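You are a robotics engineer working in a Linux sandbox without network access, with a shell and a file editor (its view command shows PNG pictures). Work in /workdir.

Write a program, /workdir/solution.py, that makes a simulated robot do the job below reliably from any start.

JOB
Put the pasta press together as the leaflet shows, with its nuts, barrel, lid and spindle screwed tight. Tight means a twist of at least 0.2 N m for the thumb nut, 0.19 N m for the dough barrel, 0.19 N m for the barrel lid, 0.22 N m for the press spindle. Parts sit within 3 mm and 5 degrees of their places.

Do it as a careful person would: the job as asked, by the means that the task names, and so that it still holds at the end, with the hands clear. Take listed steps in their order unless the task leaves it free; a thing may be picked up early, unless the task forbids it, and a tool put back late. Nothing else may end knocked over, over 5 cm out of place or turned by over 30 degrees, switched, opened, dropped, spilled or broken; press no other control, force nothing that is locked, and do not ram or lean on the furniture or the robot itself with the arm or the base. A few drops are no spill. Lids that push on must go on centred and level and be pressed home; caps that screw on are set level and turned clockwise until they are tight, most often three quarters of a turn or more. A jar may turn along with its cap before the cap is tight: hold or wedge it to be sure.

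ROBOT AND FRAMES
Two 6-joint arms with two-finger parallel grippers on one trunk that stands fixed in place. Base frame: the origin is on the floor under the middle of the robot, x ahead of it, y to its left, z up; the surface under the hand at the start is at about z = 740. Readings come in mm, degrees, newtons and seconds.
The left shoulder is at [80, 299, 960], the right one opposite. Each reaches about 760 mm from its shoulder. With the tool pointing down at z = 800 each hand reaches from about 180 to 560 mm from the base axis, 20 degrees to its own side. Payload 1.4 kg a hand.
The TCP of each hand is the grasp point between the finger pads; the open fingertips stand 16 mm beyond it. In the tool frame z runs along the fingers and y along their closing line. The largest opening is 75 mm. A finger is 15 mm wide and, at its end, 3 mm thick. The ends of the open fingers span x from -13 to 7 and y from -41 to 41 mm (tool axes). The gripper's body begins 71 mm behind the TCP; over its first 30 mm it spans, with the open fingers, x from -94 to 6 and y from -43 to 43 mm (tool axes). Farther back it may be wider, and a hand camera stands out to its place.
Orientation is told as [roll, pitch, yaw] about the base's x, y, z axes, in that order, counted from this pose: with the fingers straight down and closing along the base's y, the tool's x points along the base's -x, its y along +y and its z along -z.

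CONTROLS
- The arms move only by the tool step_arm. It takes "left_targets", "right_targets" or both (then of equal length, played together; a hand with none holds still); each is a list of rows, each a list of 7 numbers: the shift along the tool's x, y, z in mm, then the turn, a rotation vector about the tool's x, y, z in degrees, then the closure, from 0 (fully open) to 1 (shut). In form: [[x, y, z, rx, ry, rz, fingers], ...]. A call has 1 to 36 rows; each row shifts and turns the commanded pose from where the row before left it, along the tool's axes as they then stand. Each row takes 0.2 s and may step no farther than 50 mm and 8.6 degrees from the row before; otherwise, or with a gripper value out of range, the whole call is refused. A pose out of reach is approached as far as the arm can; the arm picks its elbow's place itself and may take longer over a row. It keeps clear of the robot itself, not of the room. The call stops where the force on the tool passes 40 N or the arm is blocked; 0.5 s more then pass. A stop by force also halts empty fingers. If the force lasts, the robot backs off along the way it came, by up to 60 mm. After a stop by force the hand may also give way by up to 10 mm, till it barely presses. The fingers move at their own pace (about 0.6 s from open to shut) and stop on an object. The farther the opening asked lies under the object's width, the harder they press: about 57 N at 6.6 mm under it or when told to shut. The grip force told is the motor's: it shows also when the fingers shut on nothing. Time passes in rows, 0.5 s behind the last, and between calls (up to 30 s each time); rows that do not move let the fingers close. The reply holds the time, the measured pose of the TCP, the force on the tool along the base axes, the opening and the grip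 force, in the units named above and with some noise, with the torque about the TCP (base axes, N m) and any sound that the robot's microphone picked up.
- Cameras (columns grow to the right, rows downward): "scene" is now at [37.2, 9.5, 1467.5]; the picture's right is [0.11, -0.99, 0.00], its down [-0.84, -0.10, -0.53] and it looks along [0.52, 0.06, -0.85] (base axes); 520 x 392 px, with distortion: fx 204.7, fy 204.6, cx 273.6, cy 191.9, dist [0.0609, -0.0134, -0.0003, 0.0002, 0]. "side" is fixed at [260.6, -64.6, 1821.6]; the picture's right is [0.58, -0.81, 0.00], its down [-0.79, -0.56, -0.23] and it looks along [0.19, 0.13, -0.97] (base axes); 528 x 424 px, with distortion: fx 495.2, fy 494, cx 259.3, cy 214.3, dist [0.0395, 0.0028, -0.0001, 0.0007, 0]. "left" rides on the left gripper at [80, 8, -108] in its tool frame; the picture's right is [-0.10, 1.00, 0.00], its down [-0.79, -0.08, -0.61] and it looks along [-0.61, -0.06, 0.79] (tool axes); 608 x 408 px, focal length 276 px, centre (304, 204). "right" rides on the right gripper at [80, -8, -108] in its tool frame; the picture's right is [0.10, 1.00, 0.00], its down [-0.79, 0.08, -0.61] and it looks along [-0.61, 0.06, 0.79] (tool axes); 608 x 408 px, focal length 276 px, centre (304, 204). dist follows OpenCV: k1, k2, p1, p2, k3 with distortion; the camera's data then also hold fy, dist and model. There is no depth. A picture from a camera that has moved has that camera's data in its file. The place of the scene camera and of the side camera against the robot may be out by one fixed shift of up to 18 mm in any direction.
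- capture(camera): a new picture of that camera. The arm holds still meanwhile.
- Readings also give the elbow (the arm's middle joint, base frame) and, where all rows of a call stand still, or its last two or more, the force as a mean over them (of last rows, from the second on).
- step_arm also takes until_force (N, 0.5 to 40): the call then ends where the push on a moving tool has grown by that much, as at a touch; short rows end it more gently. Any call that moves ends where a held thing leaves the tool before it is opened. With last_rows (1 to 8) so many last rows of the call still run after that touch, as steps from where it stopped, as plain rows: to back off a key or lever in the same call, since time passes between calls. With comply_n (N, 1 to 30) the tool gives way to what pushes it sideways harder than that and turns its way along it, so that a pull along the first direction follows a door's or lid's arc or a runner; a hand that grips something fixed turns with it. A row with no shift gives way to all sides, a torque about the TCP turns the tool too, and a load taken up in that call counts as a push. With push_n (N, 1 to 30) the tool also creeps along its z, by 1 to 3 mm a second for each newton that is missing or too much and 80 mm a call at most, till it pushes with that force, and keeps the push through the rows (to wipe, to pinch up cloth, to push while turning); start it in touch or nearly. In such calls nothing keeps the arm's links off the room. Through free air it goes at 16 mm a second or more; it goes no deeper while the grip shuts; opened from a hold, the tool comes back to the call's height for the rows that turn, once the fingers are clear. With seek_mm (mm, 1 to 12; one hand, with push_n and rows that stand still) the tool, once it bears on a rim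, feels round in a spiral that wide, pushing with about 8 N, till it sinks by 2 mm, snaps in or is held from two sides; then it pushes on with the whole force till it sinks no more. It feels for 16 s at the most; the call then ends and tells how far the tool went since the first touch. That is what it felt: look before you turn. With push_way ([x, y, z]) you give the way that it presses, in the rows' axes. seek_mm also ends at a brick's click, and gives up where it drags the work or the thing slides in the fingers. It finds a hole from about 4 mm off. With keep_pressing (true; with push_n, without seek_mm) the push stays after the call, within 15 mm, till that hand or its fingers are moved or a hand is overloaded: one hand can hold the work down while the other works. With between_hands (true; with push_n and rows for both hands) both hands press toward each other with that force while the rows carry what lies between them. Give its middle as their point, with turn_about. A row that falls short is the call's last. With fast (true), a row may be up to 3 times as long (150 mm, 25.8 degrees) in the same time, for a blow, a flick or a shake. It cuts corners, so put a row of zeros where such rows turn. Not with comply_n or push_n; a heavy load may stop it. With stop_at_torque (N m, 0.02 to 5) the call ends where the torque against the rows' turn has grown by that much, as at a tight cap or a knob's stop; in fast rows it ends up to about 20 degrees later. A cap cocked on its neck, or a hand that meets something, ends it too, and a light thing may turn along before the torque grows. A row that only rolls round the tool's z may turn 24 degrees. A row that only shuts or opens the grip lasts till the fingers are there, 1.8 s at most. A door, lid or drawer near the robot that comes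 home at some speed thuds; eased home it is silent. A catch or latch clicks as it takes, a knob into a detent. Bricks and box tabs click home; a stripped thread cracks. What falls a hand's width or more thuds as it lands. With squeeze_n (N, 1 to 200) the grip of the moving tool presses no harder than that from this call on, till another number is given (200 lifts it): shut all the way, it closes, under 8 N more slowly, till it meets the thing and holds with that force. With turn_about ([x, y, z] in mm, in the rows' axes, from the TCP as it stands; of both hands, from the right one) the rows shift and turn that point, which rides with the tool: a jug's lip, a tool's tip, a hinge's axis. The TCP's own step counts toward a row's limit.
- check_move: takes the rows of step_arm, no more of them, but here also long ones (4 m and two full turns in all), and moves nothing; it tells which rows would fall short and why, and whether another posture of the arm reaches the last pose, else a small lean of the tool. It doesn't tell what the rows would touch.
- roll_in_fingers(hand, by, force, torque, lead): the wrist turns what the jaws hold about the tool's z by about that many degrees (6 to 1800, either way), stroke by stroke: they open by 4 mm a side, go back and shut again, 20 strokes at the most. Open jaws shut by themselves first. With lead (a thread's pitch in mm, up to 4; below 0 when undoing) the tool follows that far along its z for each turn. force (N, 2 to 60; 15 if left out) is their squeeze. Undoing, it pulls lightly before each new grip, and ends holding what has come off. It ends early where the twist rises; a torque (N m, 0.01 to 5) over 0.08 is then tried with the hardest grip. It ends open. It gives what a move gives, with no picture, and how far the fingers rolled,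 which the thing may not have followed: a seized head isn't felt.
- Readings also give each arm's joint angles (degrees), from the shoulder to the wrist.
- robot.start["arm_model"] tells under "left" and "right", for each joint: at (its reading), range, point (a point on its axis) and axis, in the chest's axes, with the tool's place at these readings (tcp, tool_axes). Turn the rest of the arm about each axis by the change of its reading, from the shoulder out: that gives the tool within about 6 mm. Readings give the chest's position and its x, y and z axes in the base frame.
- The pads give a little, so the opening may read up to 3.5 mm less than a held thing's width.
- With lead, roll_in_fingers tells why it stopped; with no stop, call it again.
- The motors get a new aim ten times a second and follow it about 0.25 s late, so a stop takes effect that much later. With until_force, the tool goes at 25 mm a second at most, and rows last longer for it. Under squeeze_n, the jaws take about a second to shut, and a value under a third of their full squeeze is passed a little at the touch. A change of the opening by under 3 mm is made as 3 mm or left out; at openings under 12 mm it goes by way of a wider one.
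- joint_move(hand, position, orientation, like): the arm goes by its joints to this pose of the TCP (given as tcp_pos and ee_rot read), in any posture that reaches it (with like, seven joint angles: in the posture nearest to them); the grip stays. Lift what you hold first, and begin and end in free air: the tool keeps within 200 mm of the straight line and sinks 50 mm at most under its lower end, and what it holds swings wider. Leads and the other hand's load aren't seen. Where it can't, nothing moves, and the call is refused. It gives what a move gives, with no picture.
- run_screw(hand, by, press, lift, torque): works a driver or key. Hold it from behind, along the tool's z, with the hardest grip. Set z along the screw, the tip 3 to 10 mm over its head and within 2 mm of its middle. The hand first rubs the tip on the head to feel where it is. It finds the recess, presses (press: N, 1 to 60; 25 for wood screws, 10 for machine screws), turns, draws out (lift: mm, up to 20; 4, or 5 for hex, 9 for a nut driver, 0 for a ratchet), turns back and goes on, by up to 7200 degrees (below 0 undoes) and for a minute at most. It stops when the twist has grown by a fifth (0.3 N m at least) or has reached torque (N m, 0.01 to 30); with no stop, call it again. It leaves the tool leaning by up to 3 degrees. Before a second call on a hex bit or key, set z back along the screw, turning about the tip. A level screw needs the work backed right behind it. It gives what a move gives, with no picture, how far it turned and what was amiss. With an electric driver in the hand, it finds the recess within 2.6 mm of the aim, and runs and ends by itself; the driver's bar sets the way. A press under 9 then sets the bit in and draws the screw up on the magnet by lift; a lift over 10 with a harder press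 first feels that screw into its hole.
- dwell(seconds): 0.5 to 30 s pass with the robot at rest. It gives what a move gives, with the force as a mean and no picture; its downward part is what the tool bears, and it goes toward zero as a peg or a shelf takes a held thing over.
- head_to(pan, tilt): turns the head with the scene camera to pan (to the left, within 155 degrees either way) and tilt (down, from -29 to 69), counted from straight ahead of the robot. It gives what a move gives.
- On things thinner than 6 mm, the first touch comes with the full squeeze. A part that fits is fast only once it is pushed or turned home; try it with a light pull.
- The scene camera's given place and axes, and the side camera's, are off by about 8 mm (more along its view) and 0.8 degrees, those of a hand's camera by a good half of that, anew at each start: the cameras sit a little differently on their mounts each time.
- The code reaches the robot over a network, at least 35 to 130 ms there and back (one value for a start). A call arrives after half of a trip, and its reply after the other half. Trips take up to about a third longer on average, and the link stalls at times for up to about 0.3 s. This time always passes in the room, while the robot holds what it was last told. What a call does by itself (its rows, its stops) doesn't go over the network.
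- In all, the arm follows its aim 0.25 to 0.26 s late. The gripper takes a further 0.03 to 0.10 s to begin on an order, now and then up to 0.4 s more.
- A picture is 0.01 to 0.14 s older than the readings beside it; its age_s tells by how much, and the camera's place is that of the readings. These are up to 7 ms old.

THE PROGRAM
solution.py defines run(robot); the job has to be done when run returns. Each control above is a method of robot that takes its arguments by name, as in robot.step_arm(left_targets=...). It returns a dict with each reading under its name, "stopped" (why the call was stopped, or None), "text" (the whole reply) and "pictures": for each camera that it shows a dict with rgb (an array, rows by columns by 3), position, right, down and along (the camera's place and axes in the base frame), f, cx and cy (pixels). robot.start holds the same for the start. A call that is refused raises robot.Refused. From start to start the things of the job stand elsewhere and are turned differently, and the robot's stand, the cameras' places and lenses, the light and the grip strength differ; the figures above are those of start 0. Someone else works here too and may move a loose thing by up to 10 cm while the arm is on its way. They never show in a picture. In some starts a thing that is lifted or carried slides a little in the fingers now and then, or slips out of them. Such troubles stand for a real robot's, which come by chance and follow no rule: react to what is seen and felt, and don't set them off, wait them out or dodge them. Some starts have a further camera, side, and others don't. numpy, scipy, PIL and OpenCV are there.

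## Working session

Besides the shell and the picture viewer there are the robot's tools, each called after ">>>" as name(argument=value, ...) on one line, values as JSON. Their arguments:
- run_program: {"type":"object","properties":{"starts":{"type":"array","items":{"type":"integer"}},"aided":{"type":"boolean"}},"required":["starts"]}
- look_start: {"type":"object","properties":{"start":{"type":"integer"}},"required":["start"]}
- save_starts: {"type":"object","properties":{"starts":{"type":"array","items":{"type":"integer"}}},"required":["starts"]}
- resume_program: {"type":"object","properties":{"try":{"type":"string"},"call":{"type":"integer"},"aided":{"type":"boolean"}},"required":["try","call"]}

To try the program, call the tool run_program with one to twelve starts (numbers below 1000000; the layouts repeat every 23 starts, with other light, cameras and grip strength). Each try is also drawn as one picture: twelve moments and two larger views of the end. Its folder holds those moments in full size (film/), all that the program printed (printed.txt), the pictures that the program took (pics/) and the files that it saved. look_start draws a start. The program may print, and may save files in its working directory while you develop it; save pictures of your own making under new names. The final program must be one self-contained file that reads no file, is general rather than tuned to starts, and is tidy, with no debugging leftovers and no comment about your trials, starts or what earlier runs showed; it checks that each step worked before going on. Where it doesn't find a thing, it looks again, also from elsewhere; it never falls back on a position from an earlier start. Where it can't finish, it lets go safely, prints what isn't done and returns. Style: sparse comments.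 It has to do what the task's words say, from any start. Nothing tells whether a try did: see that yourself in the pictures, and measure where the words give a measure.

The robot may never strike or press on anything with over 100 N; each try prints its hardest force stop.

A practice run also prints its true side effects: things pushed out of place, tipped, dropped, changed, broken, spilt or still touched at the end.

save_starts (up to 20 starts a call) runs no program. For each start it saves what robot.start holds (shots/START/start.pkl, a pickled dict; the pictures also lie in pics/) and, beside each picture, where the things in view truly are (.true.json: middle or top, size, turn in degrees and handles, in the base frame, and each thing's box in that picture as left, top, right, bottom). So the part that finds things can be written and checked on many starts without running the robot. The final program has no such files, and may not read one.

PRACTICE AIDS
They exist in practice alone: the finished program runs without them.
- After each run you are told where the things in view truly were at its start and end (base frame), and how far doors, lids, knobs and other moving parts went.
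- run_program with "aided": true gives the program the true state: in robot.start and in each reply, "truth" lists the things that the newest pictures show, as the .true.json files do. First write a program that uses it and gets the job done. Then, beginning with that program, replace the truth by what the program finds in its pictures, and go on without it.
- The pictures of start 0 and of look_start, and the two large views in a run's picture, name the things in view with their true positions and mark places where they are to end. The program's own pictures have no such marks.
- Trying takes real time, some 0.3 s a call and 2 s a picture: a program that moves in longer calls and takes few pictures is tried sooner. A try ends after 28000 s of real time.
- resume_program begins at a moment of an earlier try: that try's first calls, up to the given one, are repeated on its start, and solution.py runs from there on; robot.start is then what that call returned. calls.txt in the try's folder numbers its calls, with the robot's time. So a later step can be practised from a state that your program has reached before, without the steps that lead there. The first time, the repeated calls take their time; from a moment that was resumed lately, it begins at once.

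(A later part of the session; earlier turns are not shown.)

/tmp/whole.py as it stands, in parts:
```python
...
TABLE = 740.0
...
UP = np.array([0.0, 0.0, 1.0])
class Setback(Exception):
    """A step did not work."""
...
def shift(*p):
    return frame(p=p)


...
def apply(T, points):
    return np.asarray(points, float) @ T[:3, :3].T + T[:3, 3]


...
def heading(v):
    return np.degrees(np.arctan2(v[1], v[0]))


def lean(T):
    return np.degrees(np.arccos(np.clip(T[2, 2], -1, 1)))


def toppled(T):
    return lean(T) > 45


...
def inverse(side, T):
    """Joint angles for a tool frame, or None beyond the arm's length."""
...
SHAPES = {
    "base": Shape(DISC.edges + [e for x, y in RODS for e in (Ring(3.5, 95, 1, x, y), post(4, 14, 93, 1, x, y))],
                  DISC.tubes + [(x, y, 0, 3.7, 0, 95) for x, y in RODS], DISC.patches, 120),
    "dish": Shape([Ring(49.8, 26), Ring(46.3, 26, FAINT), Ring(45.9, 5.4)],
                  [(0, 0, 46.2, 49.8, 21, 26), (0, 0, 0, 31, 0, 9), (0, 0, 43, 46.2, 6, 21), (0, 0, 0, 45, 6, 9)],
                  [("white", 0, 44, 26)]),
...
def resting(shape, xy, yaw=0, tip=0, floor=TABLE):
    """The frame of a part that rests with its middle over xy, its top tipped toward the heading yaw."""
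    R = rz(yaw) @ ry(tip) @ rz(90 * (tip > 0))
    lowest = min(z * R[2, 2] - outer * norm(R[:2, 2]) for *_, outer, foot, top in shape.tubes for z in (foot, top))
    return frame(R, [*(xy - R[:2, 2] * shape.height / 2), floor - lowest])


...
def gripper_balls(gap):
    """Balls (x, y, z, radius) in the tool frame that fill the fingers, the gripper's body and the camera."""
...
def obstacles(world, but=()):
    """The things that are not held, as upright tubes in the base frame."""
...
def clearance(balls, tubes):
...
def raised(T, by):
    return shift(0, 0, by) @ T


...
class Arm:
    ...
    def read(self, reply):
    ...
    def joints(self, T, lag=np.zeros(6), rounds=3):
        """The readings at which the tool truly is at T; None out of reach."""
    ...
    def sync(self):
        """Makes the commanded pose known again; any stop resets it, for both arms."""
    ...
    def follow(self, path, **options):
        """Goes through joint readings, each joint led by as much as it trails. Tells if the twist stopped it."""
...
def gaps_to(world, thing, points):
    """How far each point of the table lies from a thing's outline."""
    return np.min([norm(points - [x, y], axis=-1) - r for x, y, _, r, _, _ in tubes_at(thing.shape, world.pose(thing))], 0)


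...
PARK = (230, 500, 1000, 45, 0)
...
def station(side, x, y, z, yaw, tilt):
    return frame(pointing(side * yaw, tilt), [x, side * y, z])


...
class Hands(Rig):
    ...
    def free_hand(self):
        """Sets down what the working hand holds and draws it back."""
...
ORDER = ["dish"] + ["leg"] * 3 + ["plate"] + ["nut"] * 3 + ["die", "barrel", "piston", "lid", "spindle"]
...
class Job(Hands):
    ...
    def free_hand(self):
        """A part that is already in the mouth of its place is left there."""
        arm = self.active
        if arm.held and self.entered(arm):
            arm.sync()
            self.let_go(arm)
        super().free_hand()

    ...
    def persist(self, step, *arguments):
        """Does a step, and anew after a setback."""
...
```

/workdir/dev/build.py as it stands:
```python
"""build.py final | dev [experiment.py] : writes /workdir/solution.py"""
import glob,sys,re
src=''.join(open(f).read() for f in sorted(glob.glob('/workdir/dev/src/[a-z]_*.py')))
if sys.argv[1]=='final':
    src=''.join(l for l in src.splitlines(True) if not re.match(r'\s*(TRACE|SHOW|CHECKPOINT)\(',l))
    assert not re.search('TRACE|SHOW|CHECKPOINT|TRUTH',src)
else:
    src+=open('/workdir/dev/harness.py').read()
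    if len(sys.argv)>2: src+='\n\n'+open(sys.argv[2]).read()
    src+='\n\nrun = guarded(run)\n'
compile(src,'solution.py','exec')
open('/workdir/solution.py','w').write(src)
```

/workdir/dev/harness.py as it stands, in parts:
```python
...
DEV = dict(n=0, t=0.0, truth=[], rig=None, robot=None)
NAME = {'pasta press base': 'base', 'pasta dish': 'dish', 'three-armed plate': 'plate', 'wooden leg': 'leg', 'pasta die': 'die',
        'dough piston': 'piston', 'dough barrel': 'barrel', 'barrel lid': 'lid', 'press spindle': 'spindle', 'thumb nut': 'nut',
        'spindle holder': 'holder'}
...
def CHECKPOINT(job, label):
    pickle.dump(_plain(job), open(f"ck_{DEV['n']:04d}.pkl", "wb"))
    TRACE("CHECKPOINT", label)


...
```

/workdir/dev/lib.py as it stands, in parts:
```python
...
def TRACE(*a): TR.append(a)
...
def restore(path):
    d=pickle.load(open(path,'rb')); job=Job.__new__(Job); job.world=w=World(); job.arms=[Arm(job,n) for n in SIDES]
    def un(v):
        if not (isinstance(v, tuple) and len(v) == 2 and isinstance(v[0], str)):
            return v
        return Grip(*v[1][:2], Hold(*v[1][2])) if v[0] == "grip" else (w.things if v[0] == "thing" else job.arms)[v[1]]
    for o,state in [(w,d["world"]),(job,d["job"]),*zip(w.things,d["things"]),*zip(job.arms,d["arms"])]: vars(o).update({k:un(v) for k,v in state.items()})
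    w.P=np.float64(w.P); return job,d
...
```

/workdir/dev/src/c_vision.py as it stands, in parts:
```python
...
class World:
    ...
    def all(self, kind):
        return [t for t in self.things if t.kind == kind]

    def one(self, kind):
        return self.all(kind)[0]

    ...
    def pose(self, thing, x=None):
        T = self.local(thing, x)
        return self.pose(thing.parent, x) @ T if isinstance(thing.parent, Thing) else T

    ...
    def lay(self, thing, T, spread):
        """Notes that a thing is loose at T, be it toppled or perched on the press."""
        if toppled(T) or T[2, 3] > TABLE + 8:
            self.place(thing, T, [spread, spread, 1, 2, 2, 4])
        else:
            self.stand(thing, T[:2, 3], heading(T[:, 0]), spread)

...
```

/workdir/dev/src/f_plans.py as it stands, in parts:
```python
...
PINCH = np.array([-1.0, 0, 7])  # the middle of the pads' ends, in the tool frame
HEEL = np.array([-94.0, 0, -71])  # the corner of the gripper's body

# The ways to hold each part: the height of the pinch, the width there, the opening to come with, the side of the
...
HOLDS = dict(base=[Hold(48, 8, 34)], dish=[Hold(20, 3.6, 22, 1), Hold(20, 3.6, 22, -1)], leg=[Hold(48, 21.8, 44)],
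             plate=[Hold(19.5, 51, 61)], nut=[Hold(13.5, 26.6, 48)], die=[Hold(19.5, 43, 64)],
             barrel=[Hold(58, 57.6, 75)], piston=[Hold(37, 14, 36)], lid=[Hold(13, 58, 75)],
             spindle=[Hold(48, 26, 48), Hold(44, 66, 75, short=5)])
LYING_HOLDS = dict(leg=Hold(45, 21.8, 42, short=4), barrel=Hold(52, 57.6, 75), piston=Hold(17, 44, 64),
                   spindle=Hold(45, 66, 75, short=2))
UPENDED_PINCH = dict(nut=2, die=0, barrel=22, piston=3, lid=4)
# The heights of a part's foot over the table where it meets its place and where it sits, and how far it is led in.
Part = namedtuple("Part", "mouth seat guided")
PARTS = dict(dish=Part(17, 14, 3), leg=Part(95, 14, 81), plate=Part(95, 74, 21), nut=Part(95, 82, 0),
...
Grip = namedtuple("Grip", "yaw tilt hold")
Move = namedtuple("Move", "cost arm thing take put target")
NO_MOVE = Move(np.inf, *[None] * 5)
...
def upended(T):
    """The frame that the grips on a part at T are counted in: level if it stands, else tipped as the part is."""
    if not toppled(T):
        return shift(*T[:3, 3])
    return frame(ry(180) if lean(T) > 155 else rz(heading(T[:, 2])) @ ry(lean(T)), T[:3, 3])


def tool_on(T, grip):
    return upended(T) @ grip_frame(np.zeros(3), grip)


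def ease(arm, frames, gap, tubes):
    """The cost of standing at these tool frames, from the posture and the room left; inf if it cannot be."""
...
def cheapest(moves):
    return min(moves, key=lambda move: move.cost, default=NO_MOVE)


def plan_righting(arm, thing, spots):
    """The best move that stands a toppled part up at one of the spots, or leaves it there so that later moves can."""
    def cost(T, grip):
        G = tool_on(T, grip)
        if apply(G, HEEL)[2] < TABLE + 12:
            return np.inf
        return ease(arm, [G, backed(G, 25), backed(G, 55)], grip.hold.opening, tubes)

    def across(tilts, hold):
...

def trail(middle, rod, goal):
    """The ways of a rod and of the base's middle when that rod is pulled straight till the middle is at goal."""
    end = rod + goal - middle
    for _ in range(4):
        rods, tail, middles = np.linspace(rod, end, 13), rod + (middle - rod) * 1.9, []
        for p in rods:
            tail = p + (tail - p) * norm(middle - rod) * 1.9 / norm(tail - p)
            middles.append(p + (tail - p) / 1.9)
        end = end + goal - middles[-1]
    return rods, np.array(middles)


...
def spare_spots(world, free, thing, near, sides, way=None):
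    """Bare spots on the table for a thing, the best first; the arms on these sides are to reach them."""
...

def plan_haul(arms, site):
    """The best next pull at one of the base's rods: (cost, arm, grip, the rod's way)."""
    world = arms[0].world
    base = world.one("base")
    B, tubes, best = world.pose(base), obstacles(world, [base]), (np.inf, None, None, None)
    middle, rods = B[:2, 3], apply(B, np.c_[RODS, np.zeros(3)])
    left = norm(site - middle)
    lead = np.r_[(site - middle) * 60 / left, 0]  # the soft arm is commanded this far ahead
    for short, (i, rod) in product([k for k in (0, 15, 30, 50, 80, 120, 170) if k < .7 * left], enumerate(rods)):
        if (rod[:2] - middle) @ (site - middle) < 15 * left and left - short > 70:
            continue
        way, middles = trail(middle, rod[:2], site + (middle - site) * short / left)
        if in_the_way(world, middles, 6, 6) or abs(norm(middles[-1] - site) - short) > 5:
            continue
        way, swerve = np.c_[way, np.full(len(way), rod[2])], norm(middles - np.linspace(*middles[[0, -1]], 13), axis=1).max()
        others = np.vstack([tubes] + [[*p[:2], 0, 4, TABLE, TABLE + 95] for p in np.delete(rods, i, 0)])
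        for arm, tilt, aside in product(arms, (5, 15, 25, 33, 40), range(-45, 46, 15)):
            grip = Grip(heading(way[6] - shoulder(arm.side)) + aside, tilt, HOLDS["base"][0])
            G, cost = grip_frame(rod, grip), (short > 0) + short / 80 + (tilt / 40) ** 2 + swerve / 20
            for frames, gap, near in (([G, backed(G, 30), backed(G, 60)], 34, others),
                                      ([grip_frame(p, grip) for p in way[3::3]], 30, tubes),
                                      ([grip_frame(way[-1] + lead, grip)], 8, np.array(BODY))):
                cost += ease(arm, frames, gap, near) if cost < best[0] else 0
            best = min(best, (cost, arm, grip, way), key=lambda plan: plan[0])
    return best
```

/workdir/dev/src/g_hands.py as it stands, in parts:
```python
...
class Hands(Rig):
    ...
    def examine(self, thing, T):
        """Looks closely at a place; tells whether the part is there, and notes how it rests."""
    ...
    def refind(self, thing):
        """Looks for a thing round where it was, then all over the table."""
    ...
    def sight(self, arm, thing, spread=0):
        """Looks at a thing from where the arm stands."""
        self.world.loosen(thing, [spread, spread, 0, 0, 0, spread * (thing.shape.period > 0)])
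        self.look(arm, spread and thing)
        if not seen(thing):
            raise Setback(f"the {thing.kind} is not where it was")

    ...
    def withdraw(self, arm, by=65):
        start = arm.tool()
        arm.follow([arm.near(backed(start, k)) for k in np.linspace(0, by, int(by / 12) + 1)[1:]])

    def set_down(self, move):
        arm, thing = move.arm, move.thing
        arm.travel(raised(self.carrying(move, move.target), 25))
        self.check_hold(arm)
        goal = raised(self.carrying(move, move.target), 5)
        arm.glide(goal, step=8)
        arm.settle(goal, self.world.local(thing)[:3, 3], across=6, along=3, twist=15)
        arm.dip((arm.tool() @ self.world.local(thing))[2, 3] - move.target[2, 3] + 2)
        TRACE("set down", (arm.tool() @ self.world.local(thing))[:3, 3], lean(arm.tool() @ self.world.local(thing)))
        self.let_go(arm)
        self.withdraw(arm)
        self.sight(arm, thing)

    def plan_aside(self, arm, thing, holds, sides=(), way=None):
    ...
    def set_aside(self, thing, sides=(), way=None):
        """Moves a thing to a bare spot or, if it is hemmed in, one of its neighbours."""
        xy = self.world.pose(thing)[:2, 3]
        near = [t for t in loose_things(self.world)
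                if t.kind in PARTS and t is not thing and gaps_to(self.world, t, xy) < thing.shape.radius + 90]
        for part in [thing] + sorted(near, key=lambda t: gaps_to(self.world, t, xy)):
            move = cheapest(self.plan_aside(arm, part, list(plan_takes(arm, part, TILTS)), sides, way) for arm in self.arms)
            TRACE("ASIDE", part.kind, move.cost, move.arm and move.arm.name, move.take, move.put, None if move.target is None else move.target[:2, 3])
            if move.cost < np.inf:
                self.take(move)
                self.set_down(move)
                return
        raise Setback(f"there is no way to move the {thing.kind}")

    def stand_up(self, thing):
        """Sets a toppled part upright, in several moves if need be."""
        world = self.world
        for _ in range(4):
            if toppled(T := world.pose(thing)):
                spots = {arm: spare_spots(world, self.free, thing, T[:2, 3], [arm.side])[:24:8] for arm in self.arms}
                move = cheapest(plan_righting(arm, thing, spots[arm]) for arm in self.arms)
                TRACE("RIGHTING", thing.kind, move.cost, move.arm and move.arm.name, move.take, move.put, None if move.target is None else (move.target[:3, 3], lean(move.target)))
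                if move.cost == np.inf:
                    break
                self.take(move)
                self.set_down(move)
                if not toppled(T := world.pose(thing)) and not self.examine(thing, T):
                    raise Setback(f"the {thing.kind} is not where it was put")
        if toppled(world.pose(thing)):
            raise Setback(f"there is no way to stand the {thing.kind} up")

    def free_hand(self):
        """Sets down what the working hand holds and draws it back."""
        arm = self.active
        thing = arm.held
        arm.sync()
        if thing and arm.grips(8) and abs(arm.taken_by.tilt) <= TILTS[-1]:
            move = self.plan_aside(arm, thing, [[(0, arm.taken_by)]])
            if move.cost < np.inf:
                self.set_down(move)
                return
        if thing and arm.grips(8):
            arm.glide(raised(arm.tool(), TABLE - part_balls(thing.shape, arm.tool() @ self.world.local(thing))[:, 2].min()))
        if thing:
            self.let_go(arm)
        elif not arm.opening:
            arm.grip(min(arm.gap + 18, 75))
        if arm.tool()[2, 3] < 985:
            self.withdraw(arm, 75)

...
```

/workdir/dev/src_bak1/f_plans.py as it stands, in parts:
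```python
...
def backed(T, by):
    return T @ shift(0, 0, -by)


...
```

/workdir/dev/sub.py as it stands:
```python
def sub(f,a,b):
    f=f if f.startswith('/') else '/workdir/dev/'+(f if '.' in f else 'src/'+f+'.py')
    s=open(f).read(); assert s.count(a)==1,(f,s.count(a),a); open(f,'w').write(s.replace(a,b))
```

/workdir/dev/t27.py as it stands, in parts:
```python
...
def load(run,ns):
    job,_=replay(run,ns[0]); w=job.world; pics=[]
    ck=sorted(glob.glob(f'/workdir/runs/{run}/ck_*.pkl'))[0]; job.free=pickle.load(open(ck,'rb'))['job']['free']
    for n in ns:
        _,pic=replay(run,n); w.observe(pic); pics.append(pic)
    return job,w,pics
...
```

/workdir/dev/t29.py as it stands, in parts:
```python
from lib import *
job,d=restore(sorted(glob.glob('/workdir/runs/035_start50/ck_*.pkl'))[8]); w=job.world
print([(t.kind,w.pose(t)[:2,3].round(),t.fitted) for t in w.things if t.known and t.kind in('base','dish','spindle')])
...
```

```bash
cd /workdir/dev; sed -n '/    def lay(/,/    def with_riders/p' src/c_vision.py; sed -n '/    def set_down/,/    def plan_aside/p;/    def stand_up/,/    def free_hand/p' src/g_hands.py; cat > e.py <<'E'
import re
from sub import sub
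s=open('src/f_plans.py').read()
a=s.index('def plan_righting'); b=s.index('def trail(')
new='''def plan_righting(arms, thing, spots):
    """The first of the easiest moves that stand a toppled part up: from its head onto its side, from there onto
    its foot, and before either to a spot with more room. Each arm has its own spots."""
    def cost(arm, T, grip):
        G, balls = tool_on(T, grip), gripper_balls(round(grip.hold.opening))
        if (apply(G, balls[:, :3])[:, 2] - balls[:, 3])[balls[:, 3] > 15].min() < TABLE + 12:
            return np.inf
        return ease(arm, [G, backed(G, 25), backed(G, 55)], grip.hold.opening, tubes) ** 2

    def ways(T, grip):
        return [grip] if 15 < lean(T) < 155 else [grip._replace(yaw=yaw) for yaw in range(0, 360, 20)]

    def endings(tip, hold, tilts, later=lambda spot, yaw: 0):
        """For each arm and each tilt of its grip, the best way to leave the part tipped so far."""
        for arm, tilt, s in product(arms, tilts, (1, -1)):
            grip, end = Grip(90 - 90 * s, s * tilt, hold), NO_MOVE
            for spot, yaw in product(spots[arm], range(0, 360 if tip % 180 else 1, 20)):
                for put in ways(target := resting(shape, spot, yaw, tip), grip):
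                    if (c := cost(arm, target, put)) < end.cost and (c := c + later(tuple(spot), yaw)) < end.cost:
                        end = Move(c, arm, thing, grip, put, target)
            if end.arm:
                yield end

    def start(T, ends):
        return cheapest(end._replace(cost=end.cost + cost(end.arm, T, take), take=take)
                        for end in ends for take in ways(T, end.take))

    def further(tip, ends):
        return cache(lambda spot, yaw: 4 + start(resting(shape, np.array(spot), yaw, tip), ends).cost)

    shape, T, tubes = thing.shape, arms[0].world.pose(thing), obstacles(arms[0].world, [thing])
    hold, (to_side, to_foot) = LYING_HOLDS.get(thing.kind, HOLDS[thing.kind][0]), FALLS.get(thing.kind, (0, 0))
    last = list(endings(to_foot, hold, (45, 50, 55, 60)))
    if lean(T) < 155:
        return start(T, last + list(endings(90, hold, (80, 105, 130), further(90, last))))
    hold = hold._replace(pinch=UPENDED_PINCH[thing.kind])
    first = list(endings(90 + to_side, hold, (133, 138, 143), further(90, last)))
    return start(T, first + list(endings(180, hold, [175], further(180, first))))


'''
open('src/f_plans.py','w').write(s[:a]+new+s[b:])
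sub('f_plans','''HEEL = np.array([-94.0, 0, -71])  # the corner of the gripper's body
''','')
sub('f_plans','''UPENDED_PINCH = dict(nut=2, die=0, barrel=22, piston=3, lid=4)
''','''UPENDED_PINCH = dict(nut=2, die=0, barrel=22, piston=3, lid=4)
FALLS = dict(nut=(9, 20), die=(7, 20), lid=(2, 20), piston=(7, 20))  # the last degrees onto the side and onto the foot
''')
sub('f_plans','''    if not toppled(T):
        return shift(*T[:3, 3])''','''    if lean(T) < 15:
        return shift(*T[:3, 3])''')
sub('f_plans','''def plan_haul(''','''def well_apart(spots, count, distance=70):
    chosen = []
    for spot in spots:
        if len(chosen) < count and all(norm(spot - other) > distance for other in chosen):
            chosen.append(spot)
    return chosen


def plan_haul(''')
s=open('src/g_hands.py').read()
a=s.index('    def stand_up'); b=s.index('    def free_hand')
new='''    def stand_up(self, thing):
        """Sets a toppled part upright, in several moves if need be."""
        def middle():
            return apply(world.pose(thing), UP * thing.shape.height / 2)[:2]

        world = self.world
        for _ in range(6):
            if not toppled(world.pose(thing)):
                return
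            spots = {arm: [middle()] + well_apart(spare_spots(world, self.free, thing, middle(), [arm.side]), 5)
                     for arm in self.arms}
            move = plan_righting(self.arms, thing, spots)
            TRACE("RIGHTING", thing.kind, move.cost, move.arm and move.arm.name, move.take, move.put, None if move.target is None else (move.target[:3, 3], lean(move.target)))
            if move.cost == np.inf:
                break
            self.take(move)
            self.set_down(move)
            if not self.examine(thing, resting(thing.shape, middle())):
                self.refind(thing)
        if toppled(world.pose(thing)):
            raise Setback(f"there is no way to stand the {thing.kind} up")

'''
open('src/g_hands.py','w').write(s[:a]+new+s[b:])
sub('g_hands','''        self.withdraw(arm)
        self.sight(arm, thing)
''','''        self.withdraw(arm)
''')
sub('g_hands','''                self.take(move)
                self.set_down(move)
                return
''','''                self.take(move)
                self.set_down(move)
                self.sight(move.arm, part)
                return
''')
E
python e.py; cat > t42.py <<'E'
from lib import *
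job,d=restore('/workdir/runs/047_start134/ck_0353.pkl'); w=job.world
P=dict(die=(434,-474),piston=(429,-255),barrel=(487,212),lid=(433,327))
for k,xy in P.items(): w.lay(w.one(k),resting(SHAPES[k],np.array(xy,float)),1)
nuts=[t for t in w.all('nut') if not t.fitted]
w.lay(nuts[0],resting(SHAPES['nut'],np.array([335.,-443])),1)
nut=nuts[1]
def chain(job,thing):
    w=job.world; out=[]
    for _ in range(6):
        if not toppled(w.pose(thing)): return out
        mid=apply(w.pose(thing),UP*thing.shape.height/2)[:2]; t0=time.time()
        spots={a:[mid]+well_apart(spare_spots(w,job.free,thing,mid,[a.side]),5) for a in job.arms}
        m=plan_righting(job.arms,thing,spots)
        if m.cost==np.inf: return out+['INF']
        G=tool_on(w.pose(thing),m.take); H=tool_on(m.target,m.put); tubes=obstacles(w,[thing])
        room=[round(min(clearance(m.arm.balls(m.arm.joints(X),X,m.take.hold.opening),tubes),99)) for X in (G,H)]
        tip=min((0,90,180),key=lambda t:abs(t-lean(m.target))); mid=apply(m.target,UP*thing.shape.height/2)[:2]
        out.append(f"{m.arm.name[0]} c{m.cost:.1f} t{m.take.tilt} ->{tip}@{mid.round()} room{room} {time.time()-t0:.0f}s")
        w.lay(thing,resting(thing.shape,mid,heading(m.target[:,2]),tip),1)
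    return out+['LOOP']
if __name__=='__main__':
  for xy in [(412,-371),(410,-325),(345,-175)]:
    w.lay(nut,resting(SHAPES['nut'],np.array(xy,float),0,180),1); print(*chain(job,nut),sep=' | ')
E
python t42.py
```

```text
    def lay(self, thing, T, spread):
        """Notes that a thing is loose at T, be it toppled or perched on the press."""
        if toppled(T) or T[2, 3] > TABLE + 8:
            self.place(thing, T, [spread, spread, 1, 2, 2, 4])
        else:
            self.stand(thing, T[:2, 3], heading(T[:, 0]), spread)

    def with_riders(self, thing):
    def set_down(self, move):
        arm, thing = move.arm, move.thing
        arm.travel(raised(self.carrying(move, move.target), 25))
        self.check_hold(arm)
        goal = raised(self.carrying(move, move.target), 5)
        arm.glide(goal, step=8)
        arm.settle(goal, self.world.local(thing)[:3, 3], across=6, along=3, twist=15)
        arm.dip((arm.tool() @ self.world.local(thing))[2, 3] - move.target[2, 3] + 2)
        TRACE("set down", (arm.tool() @ self.world.local(thing))[:3, 3], lean(arm.tool() @ self.world.local(thing)))
        self.let_go(arm)
        self.withdraw(arm)
        self.sight(arm, thing)

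    def plan_aside(self, arm, thing, holds, sides=(), way=None):
    def stand_up(self, thing):
        """Sets a toppled part upright, in several moves if need be."""
        world = self.world
        for _ in range(4):
            if toppled(T := world.pose(thing)):
                spots = {arm: spare_spots(world, self.free, thing, T[:2, 3], [arm.side])[:24:8] for arm in self.arms}
                move = cheapest(plan_righting(arm, thing, spots[arm]) for arm in self.arms)
                TRACE("RIGHTING", thing.kind, move.cost, move.arm and move.arm.name, move.take, move.put, None if move.target is None else (move.target[:3, 3], lean(move.target)))
                if move.cost == np.inf:
                    break
                self.take(move)
                self.set_down(move)
                if not toppled(T := world.pose(thing)) and not self.examine(thing, T):
                    raise Setback(f"the {thing.kind} is not where it was put")
        if toppled(world.pose(thing)):
            raise Setback(f"there is no way to stand the {thing.kind} up")

    def free_hand(self):
r c7.9 t-138 ->90@[ 350. -530.] room[12, 64] 7s | r c0.4 t60 ->0@[ 380. -560.] room[15, 36] 7s
r c7.9 t-138 ->90@[ 350. -530.] room[13, 64] 7s | r c0.4 t60 ->0@[ 380. -560.] room[15, 36] 8s
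r c6.8 t143 ->90@[ 425. -155.] room[15, 16] 9s | l c0.9 t-60 ->0@[380. 220.] room[36, 29] 8s
```

```bash
cd /workdir/dev; cat > t43.py <<'E'
from t42 import *
import random
CASES=[("leg",90),("nut",90),("nut",180),("die",90),("die",180),("barrel",90),("barrel",180),("piston",90),("piston",126),("lid",90),("lid",180),("spindle",90),("piston",180),("nut",180)]
k=int(sys.argv[1]); random.seed(k); runs=sorted(glob.glob('/workdir/runs/047_start*'))
for kind,tip in CASES*2:
    run=random.choice(runs); cks=sorted(glob.glob(run+'/ck_*.pkl'))
    ok=[]
    for c in cks:
        d=pickle.load(open(c,'rb')); fit=[t['kind'] for t in d['things'] if t['fitted']]
        if len(fit)==ORDER.index(kind) and not any(t['parent'] is not None and not t['fitted'] for t in d['things']): ok.append(c)
    job,d=restore(ok[-1]); w=job.world; thing=random.choice(w.all(kind)); home=w.pose(thing)[:2,3]; press=w.pose(w.one('base'))[:2,3]
    for _ in range(999):
        xy=home+random.choice((0,random.random()))*(press-home)+np.random.normal(size=2)*30
        r=np.hypot(thing.shape.radius,thing.shape.height/2)
        if xy[0]>220 and all(gaps_to(w,t,xy)>r+3 for t in w.things if t.known and t.parent is None and t is not thing): break
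    w.lay(thing,resting(thing.shape,xy,random.random()*360,tip),1)
    print(run[-3:],kind,tip,xy.round(),*chain(job,thing),sep=' | ',flush=True)
E
export OMP_NUM_THREADS=1; timeout 560 python t43.py 1 > /tmp/1.txt 2>&1 & timeout 560 python t43.py 2 > /tmp/2.txt 2>&1; wait; cat /tmp/1.txt /tmp/2.txt | sed 's/  */ /g' | sort -k3,5 | cut -c1-210
```

```text
128 | barrel | 180 | [476. 307.] | l c5.2 t-133 ->90@[440. 205.] room[21, 24] 6s | r c0.5 t-45 ->0@[ 365. -365.] room[31, 60] 6s
132 | barrel | 180 | [493. 111.] | l c4.8 t-133 ->90@[380. 265.] room[81, 24] 6s | l c0.2 t60 ->0@[440. 175.] room[43, 74] 7s
134 | barrel | 180 | [422. 99.] | l c5.1 t-133 ->90@[500. 250.] room[47, 99] 6s | l c0.4 t60 ->0@[455. 145.] room[27, 99] 6s
135 | barrel | 180 | [465. 295.] | l c4.8 t-133 ->90@[410. 205.] room[99, 43] 6s | l c0.4 t60 ->0@[440. 175.] room[23, 99] 6s
130 | barrel | 90 | [638. 59.] | INF
132 | barrel | 90 | [670. 189.] | INF
133 | barrel | 90 | [543. 317.] | l c0.7 t-45 ->0@[410. 235.] room[99, 99] 6s
135 | barrel | 90 | [454. 281.] | l c0.6 t-45 ->0@[380. 250.] room[99, 22] 6s
120 | die | 180 | [405. 93.] | l c4.6 t-133 ->90@[410. 235.] room[28, 42] 8s | r c0.2 t-50 ->0@[ 425. -275.] room[35, 59] 7s
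120 | die | 180 | [423. 157.] | l c4.6 t-133 ->90@[410. 235.] room[99, 42] 7s | r c0.2 t-50 ->0@[ 425. -275.] room[35, 59] 7s
132 | die | 180 | [446. 118.] | l c4.6 t-133 ->90@[395. 235.] room[61, 27] 8s | r c0.2 t-50 ->0@[ 395. -200.] room[36, 43] 7s
136 | die | 180 | [485. 162.] | r c4.7 t-133 ->90@[ 425. -485.] room[16, 75] 7s | r c0.3 t60 ->0@[ 455. -455.] room[27, 27] 7s
129 | die | 90 | [399. 385.] | l c4.9 t105 ->90@[365. 355.] room[8, 51] 8s | l c0.0 t60 ->0@[455. 280.] room[49, 81] 7s
131 | die | 90 | [418. 230.] | l c4.1 t80 ->90@[380. 310.] room[99, 56] 8s | l c0.1 t60 ->0@[485. 295.] room[99, 38] 8s
136 | die | 90 | [426. 53.] | r c4.0 t-80 ->90@[ 470. -425.] room[13, 56] 7s | r c0.1 t-45 ->0@[ 410. -260.] room[20, 35] 7s
210 | die | 90 | [476. 129.] | l c5.1 t130 ->90@[380. 160.] room[21, 24] 7s | r c0.4 t-55 ->0@[ 380. -200.] room[37, 99] 8s
120 | leg | 90 | [ 498. -243.] | r c2.6 t-55 ->0@[ 335. -455.] room[19, 51] 6s
129 | leg | 90 | [601. 280.] | INF
131 | leg | 90 | [ 365. -162.] | r c1.3 t-50 ->0@[ 350. -410.] room[20, 66] 7s
132 | leg | 90 | [ 461. -277.] | r c4.2 t80 ->90@[ 365. -455.] room[18, 86] 6s | r c0.1 t55 ->0@[ 395. -530.] room[77, 63] 5s
120 | lid | 180 | [623. 308.] | l c4.7 t-133 ->90@[410. 310.] room[99, 99] 6s | l c0.3 t60 ->0@[410. 310.] room[22, 83] 7s
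132 | lid | 180 | [428. 162.] | l c4.6 t-133 ->90@[380. 265.] room[98, 44] 6s | r c0.0 t-45 ->0@[ 380. -275.] room[58, 99] 7s
133 | lid | 180 | [631. 281.] | l c4.9 t-133 ->90@[410. 280.] room[99, 27] 7s | l c0.2 t60 ->0@[425. 175.] room[99, 48] 8s
136 | lid | 180 | [637. 246.] | l c4.5 t-133 ->90@[410. 250.] room[99, 99] 6s | r c0.0 t-45 ->0@[ 365. -380.] room[73, 99] 7s
132 | lid | 90 | [472. 270.] | l c0.7 t60 ->0@[470. 310.] room[99, 99] 7s
134 | lid | 90 | [358. 130.] | l c0.2 t-60 ->0@[410. 280.] room[26, 99] 8s
134 | lid | 90 | [421. 341.] | l c4.1 t80 ->90@[380. 235.] room[52, 99] 7s | l c0.1 t60 ->0@[380. 190.] room[66, 55] 7s
135 | lid | 90 | [589. 276.] | l c4.2 t105 ->90@[410. 265.] room[99, 99] 7s | l c0.1 t60 ->0@[440. 295.] room[19, 99] 7s
130 | nut | 180 | [ 367. -229.] | r c5.4 t143 ->90@[ 380. -275.] room[15, 24] 7s | r c0.1 t60 ->0@[ 425. -170.] room[29, 70] 8s
130 | nut | 180 | [528. 70.] | l c6.3 t143 ->90@[410. 235.] room[24, 32] 7s | l c0.1 t60 ->0@[425. 280.] room[41, 37] 7s
132 | nut | 180 | [476. 125.] | r c8.1 t-138 ->90@[ 470. -215.] room[6, 35] 7s | r c0.3 t60 ->0@[ 425. -440.] room[65, 35] 7s
133 | nut | 180 | [ 472. -194.] | r c5.2 t143 ->90@[ 380. -125.] room[69, 99] 7s | l c0.6 t60 ->0@[395. 190.] room[30, 30] 8s
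135 | nut | 180 | [ 354. -305.] | r c5.3 t143 ->90@[ 354. -305.] room[32, 58] 7s | r c0.0 t60 ->0@[ 470. -305.] room[21, 46] 8s
135 | nut | 180 | [ 378. -323.] | r c5.4 t143 ->90@[ 378. -323.] room[49, 37] 6s | r c0.3 t60 ->0@[ 485. -305.] room[19, 29] 7s
136 | nut | 180 | [ 633. -379.] | r c7.9 t-133 ->90@[ 365. -485.] room[7, 17] 6s | r c0.4 t60 ->0@[ 395. -560.] room[66, 77] 7s
136 | nut | 180 | [609. 133.] | l c8.5 t143 ->90@[485. 280.] room[20, 50] 6s | l c1.2 t60 ->0@[455. 310.] room[16, 19] 7s
128 | nut | 90 | [ 453. -106.] | l c0.9 t-60 ->0@[470. 235.] room[57, 59] 7s
129 | nut | 90 | [397. 228.] | l c0.1 t60 ->0@[410. 190.] room[20, 27] 7s
134 | nut | 90 | [ 361. -248.] | r c0.5 t-60 ->0@[ 335. -530.] room[35, 62] 9s
137 | nut | 90 | [ 389. -183.] | r c0.5 t-60 ->0@[ 380. -425.] room[69, 47] 9s
120 | piston | 126 | [697. 46.] | INF
132 | piston | 126 | [ 335. -315.] | r c4.2 t105 ->90@[ 335. -315.] room[99, 51] 8s | r c0.0 t60 ->0@[ 440. -275.] room[99, 99] 7s
135 | piston | 126 | [589. 25.] | INF
137 | piston | 126 | [675. 270.] | INF
129 | piston | 180 | [231. 173.] | l c4.5 t133 ->90@[365. 370.] room[30, 78] 8s | l c0.0 t60 ->0@[455. 310.] room[22, 49] 7s
131 | piston | 180 | [443. -66.] | l c4.6 t-133 ->90@[455. 175.] room[17, 50] 8s | r c0.1 t-45 ->0@[ 365. -260.] room[47, 34] 7s
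136 | piston | 180 | [ 377. -295.] | l c4.5 t-133 ->90@[365. 235.] room[24, 99] 8s | r c0.0 t-45 ->0@[ 380. -305.] room[67, 99] 7s
210 | piston | 180 | [ 396. -452.] | r c4.7 t-133 ->90@[ 396. -452.] room[22, 35] 7s | r c0.2 t60 ->0@[ 365. -590.] room[15, 57] 7s
120 | piston | 90 | [685. 52.] | INF
129 | piston | 90 | [242. 233.] | l c0.1 t60 ->0@[425. 190.] room[39, 83] 8s
130 | piston | 90 | [357. 376.] | l c4.4 t-105 ->90@[380. 265.] room[9, 99] 8s | r c0.0 t-45 ->0@[ 380. -275.] room[73, 48] 7s
134 | piston | 90 | [ 329. -157.] | r c0.4 t60 ->0@[ 440. -155.] room[44, 70] 8s
128 | spindle | 90 | [ 414. -164.] | r c4.2 t80 ->90@[ 395. -260.] room[72, 39] 6s | r c0.4 t55 ->0@[ 425. -185.] room[28, 60] 6s
130 | spindle | 90 | [ 529. -255.] | r c4.2 t105 ->90@[ 395. -335.] room[99, 99] 6s | r c0.4 t55 ->0@[ 440. -380.] room[99, 99] 6s
137 | spindle | 90 | [ 415. -358.] | r c0.6 t-45 ->0@[ 380. -380.] room[70, 99] 6s
210 | spindle | 90 | [ 363. -431.] | r c0.8 t-45 ->0@[ 365. -365.] room[56, 99] 6s
```

```bash
cd /workdir/dev; cat > e.py <<'E'
from sub import sub
sub('f_plans','''    def ways(T, grip):
        return [grip] if 15 < lean(T) < 155 else [grip._replace(yaw=yaw) for yaw in range(0, 360, 20)]
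''','''    def ways(T, grip, aslant=()):
        return [grip._replace(yaw=grip.yaw + k) for k in ((0, *aslant) if 15 < lean(T) < 155 else range(0, 360, 20))]
''')
sub('f_plans','''    def start(T, ends):
        return cheapest(end._replace(cost=end.cost + cost(end.arm, T, take), take=take)
                        for end in ends for take in ways(T, end.take))
''','''    def start(T, ends, aslant=()):
        return cheapest(end._replace(cost=end.cost + cost(end.arm, T, take), take=take)
                        for end in ends for take in ways(T, end.take, aslant))
''')
sub('f_plans','''        return start(T, last + list(endings(90, hold, (80, 105, 130), further(90, last))))
''','''        ends = last + list(endings(90, hold, range(70, 160, 17), further(90, last)))
        return cheapest([start(T, ends), (move := start(T, ends, range(-42, 43, 7)))._replace(cost=move.cost + 20)])
''')
E
cp src/f_plans.py /tmp/f_plain.py; python e.py; cat > t44.py <<'E'
from t42 import *
k=int(sys.argv[1])
job,d=restore('/workdir/runs/047_start134/ck_0353.pkl'); w=job.world
for t in w.things:
    if t.parent is None and t.kind!='base': t.known=False
w.strangers=[]
for kind,tip in [("leg",90),("barrel",90),("piston",126),("nut",90),("lid",90),("die",90)][k::2]:
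    thing=w.all(kind)[-1]; thing.fitted=False
    for r in (520,570,620):
        row=[]
        for h in (0,45,90,135,180):
            w.lay(thing,resting(thing.shape,np.array([60+r,300.]),h,tip),1); mid=np.array([60+r,300.])
            m=plan_righting(job.arms[:1],thing,{job.arms[0]:[np.array([420.,280])]})
            row.append(f"{m.cost:5.1f}" + (f"(y{m.take.yaw},t{m.take.tilt})" if m.cost<np.inf else ""))
        print(kind,r,*row,flush=True)
    thing.known=False
E
export OMP_NUM_THREADS=1; python t44.py 0 > /tmp/1.txt 2>&1 & python t44.py 1 > /tmp/2.txt 2>&1; wait; cat /tmp/1.txt /tmp/2.txt
```

```text
leg 520   4.6(y0,t104)   4.6(y0,t104)   5.0(y180,t-87)   1.4(y180,t-55)   0.8(y180,t-45)
leg 570   5.1(y0,t121)   5.2(y0,t121)  27.0(y-14,t87)   1.4(y180,t-55)   0.8(y180,t-45)
leg 620   7.8(y0,t138)   8.7(y0,t138)   inf   1.4(y180,t-50)   0.8(y180,t-45)
piston 520   5.7(y0,t138)   5.7(y0,t138)   5.1(y180,t-121)   4.1(y180,t-104)   4.1(y180,t-87)
piston 570   inf  25.8(y-14,t138)  24.6(y166,t-121)   4.3(y180,t-87)   4.1(y180,t-87)
piston 620   inf   inf   inf  24.2(y173,t-87)   4.1(y180,t-87)
lid 520   4.2(y0,t104)   4.2(y0,t104)   4.9(y180,t-87)   0.3(y180,t-55)   0.1(y180,t-45)
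lid 570   4.6(y0,t121)   4.7(y0,t121)  20.6(y-21,t60)   0.3(y180,t-55)   0.1(y180,t-45)
lid 620   4.9(y0,t121)   6.2(y0,t138)  24.2(y152,t-87)   0.4(y180,t-45)   0.1(y180,t-45)
barrel 520   4.5(y0,t104)   4.5(y0,t104)   5.3(y180,t-87)   1.1(y180,t-45)   0.7(y180,t-45)
barrel 570   4.9(y0,t121)   5.0(y0,t121)  21.3(y-28,t55)   1.1(y180,t-45)   0.7(y180,t-45)
barrel 620   6.2(y0,t138)   6.6(y0,t138)  24.7(y-28,t87)   1.1(y180,t-45)   0.7(y180,t-45)
nut 520   4.2(y0,t104)   4.2(y0,t104)   4.7(y180,t-87)   0.7(y180,t-60)   0.4(y180,t-60)
nut 570   5.4(y0,t121)   5.8(y0,t121)   inf   0.7(y180,t-60)   0.4(y180,t-60)
nut 620   6.9(y0,t121)   8.9(y0,t138)   inf   1.5(y180,t-50)   0.4(y180,t-45)
die 520   4.2(y0,t104)   4.2(y0,t104)   4.6(y180,t-87)   0.3(y180,t-55)   0.1(y180,t-45)
die 570   4.6(y0,t121)   4.7(y0,t121)  21.4(y166,t-60)   0.3(y180,t-55)   0.1(y180,t-45)
die 620   5.8(y0,t138)   6.2(y0,t138)  27.2(y159,t-87)   0.4(y180,t-50)   0.1(y180,t-45)
```

```bash
cd /workdir/dev; cat > e.py <<'E'
from sub import sub
sub('f_plans','''        return cheapest([start(T, ends), (move := start(T, ends, range(-42, 43, 7)))._replace(cost=move.cost + 20)])
''','''        move = start(T, ends)
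        return move if move.cost < 20 else start(T, ends, range(-42, 43, 7))
''')
E
python e.py; cat > exp/x41.py <<'E'
CASES = [("nut", 180), ("nut", 180), ("nut", 180), ("nut", 90), ("die", 90), ("lid", 180), ("leg", 90), ("barrel", 90),
         ("piston", 90), ("piston", 180), ("spindle", 90), ("barrel", 180)]


def ALL(kind):
    return [(t["centre"], t["tilt"]) for t in DEV["truth"] if NAME.get(t["name"]) == kind]


def run(robot):
    kind, tip = CASES[int(os.getcwd().split("start")[-1]) % 12]
    job = Job(robot)
    world = job.world
    DEV["cap"] = 800
    for arm in job.arms:
        arm.sync()
        arm.follow([inverse(arm.side, station(arm.side, *PARK))])
    job.persist(job.find_all)
    CHECKPOINT(job, "surveyed")
    TRACE("CASE", kind, tip)
    flat = kind in FALLS

    def cost(arm, thing, T, grip):
        G, balls = tool_on(T, grip), gripper_balls(round(grip.hold.opening))
        if (apply(G, balls[:, :3])[:, 2] - balls[:, 3])[balls[:, 3] > 15].min() < TABLE + 10:
            return np.inf
        return ease(arm, [G, backed(G, 25), backed(G, 55)], grip.hold.opening, obstacles(world, [thing])) ** 2

    def ways(T, grip):
        return [grip._replace(yaw=grip.yaw + k) for k in ((0,) if 15 < lean(T) < 155 else range(0, 360, 20))]

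    flip = LYING_HOLDS.get(kind, HOLDS[kind][0])._replace(pinch=UPENDED_PINCH.get(kind, 0))

    def tip_over(things, hold, tilts, to, rise, then=None):
        moves = []
        for arm, thing, tilt, s in product(job.arms, things, tilts, (1, -1)):
            T, grip = world.pose(thing), Grip(90 - 90 * s, s * tilt, hold)
            takes = ways(T, grip) if kind != "spindle" else [grip._replace(yaw=heading(T[:, 1]) + k) for k in (0, 180)]
            first, take = min((cost(arm, thing, T, g), g) for g in takes)
            for spot, yaw in product(well_apart(spare_spots(world, job.free, thing, T[:2, 3], [arm.side]), 3), range(0, 360, 20)) if first < 30 else ():
                target = raised(resting(thing.shape, spot, yaw, to), rise)
                put = grip if to < 155 else grip._replace(yaw=yaw)
                c = first + cost(arm, thing, target, put)
                if c < 30 and then:
                    c += min(cost(a, thing, resting(thing.shape, spot, yaw, 90), Grip(90 - 90 * k, k * t, flip)) for a in job.arms for k in (1, -1) for t in (125, 132))
                moves.append(Move(c, arm, thing, take, put, target))
        move = cheapest(moves)
        TRACE("TIP", move.cost, move.take, move.arm and move.target[:3, 3])
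        if move.cost == np.inf:
            raise Setback("cannot tip")
        job.take(move)
        job.set_down(move)
        if not job.examine(move.thing, resting(move.thing.shape, apply(world.pose(move.thing), UP * move.thing.shape.height / 2)[:2])):
            Hands.refind(job, move.thing)
        TRACE("LIES", lean(world.pose(move.thing)), ALL(kind))
        return move.thing

    thing = None
    for attempt in range(3):
        try:
            if attempt:
                job.free_hand()
                Hands.refind(job, job.busy)
            if thing is None or not toppled(world.pose(thing)):
                thing = tip_over(world.all(kind), LYING_HOLDS.get(kind, HOLDS[kind][0]), (35, 42, 48, 55), 88 if flat else 90, 5, tip == 180)
            if tip == 180 and 45 < lean(world.pose(thing)) < 155:
                tip_over([thing], flip, (120, 125, 132, 138), 180, 6)
            break
        except Setback as s:
            TRACE("SETBACK", s)
    before = ALL(kind)
    CHECKPOINT(job, "toppled")
    world.x[thing.slot][:2] += [25, -30]
    job.busy, first = thing, [True]

    def step():
        if first:
            first.pop()
            raise Setback("test")
    try:
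        job.persist(step)
    finally:
        TRACE("RESULT", kind, tip, world.pose(thing)[:3, 3], lean(world.pose(thing)), ALL(kind))
        print(kind, tip, "before", [t for _, t in before], "after", [t for _, t in ALL(kind)])
E
python build.py dev exp/x41.py
```

```text
(no output)
```

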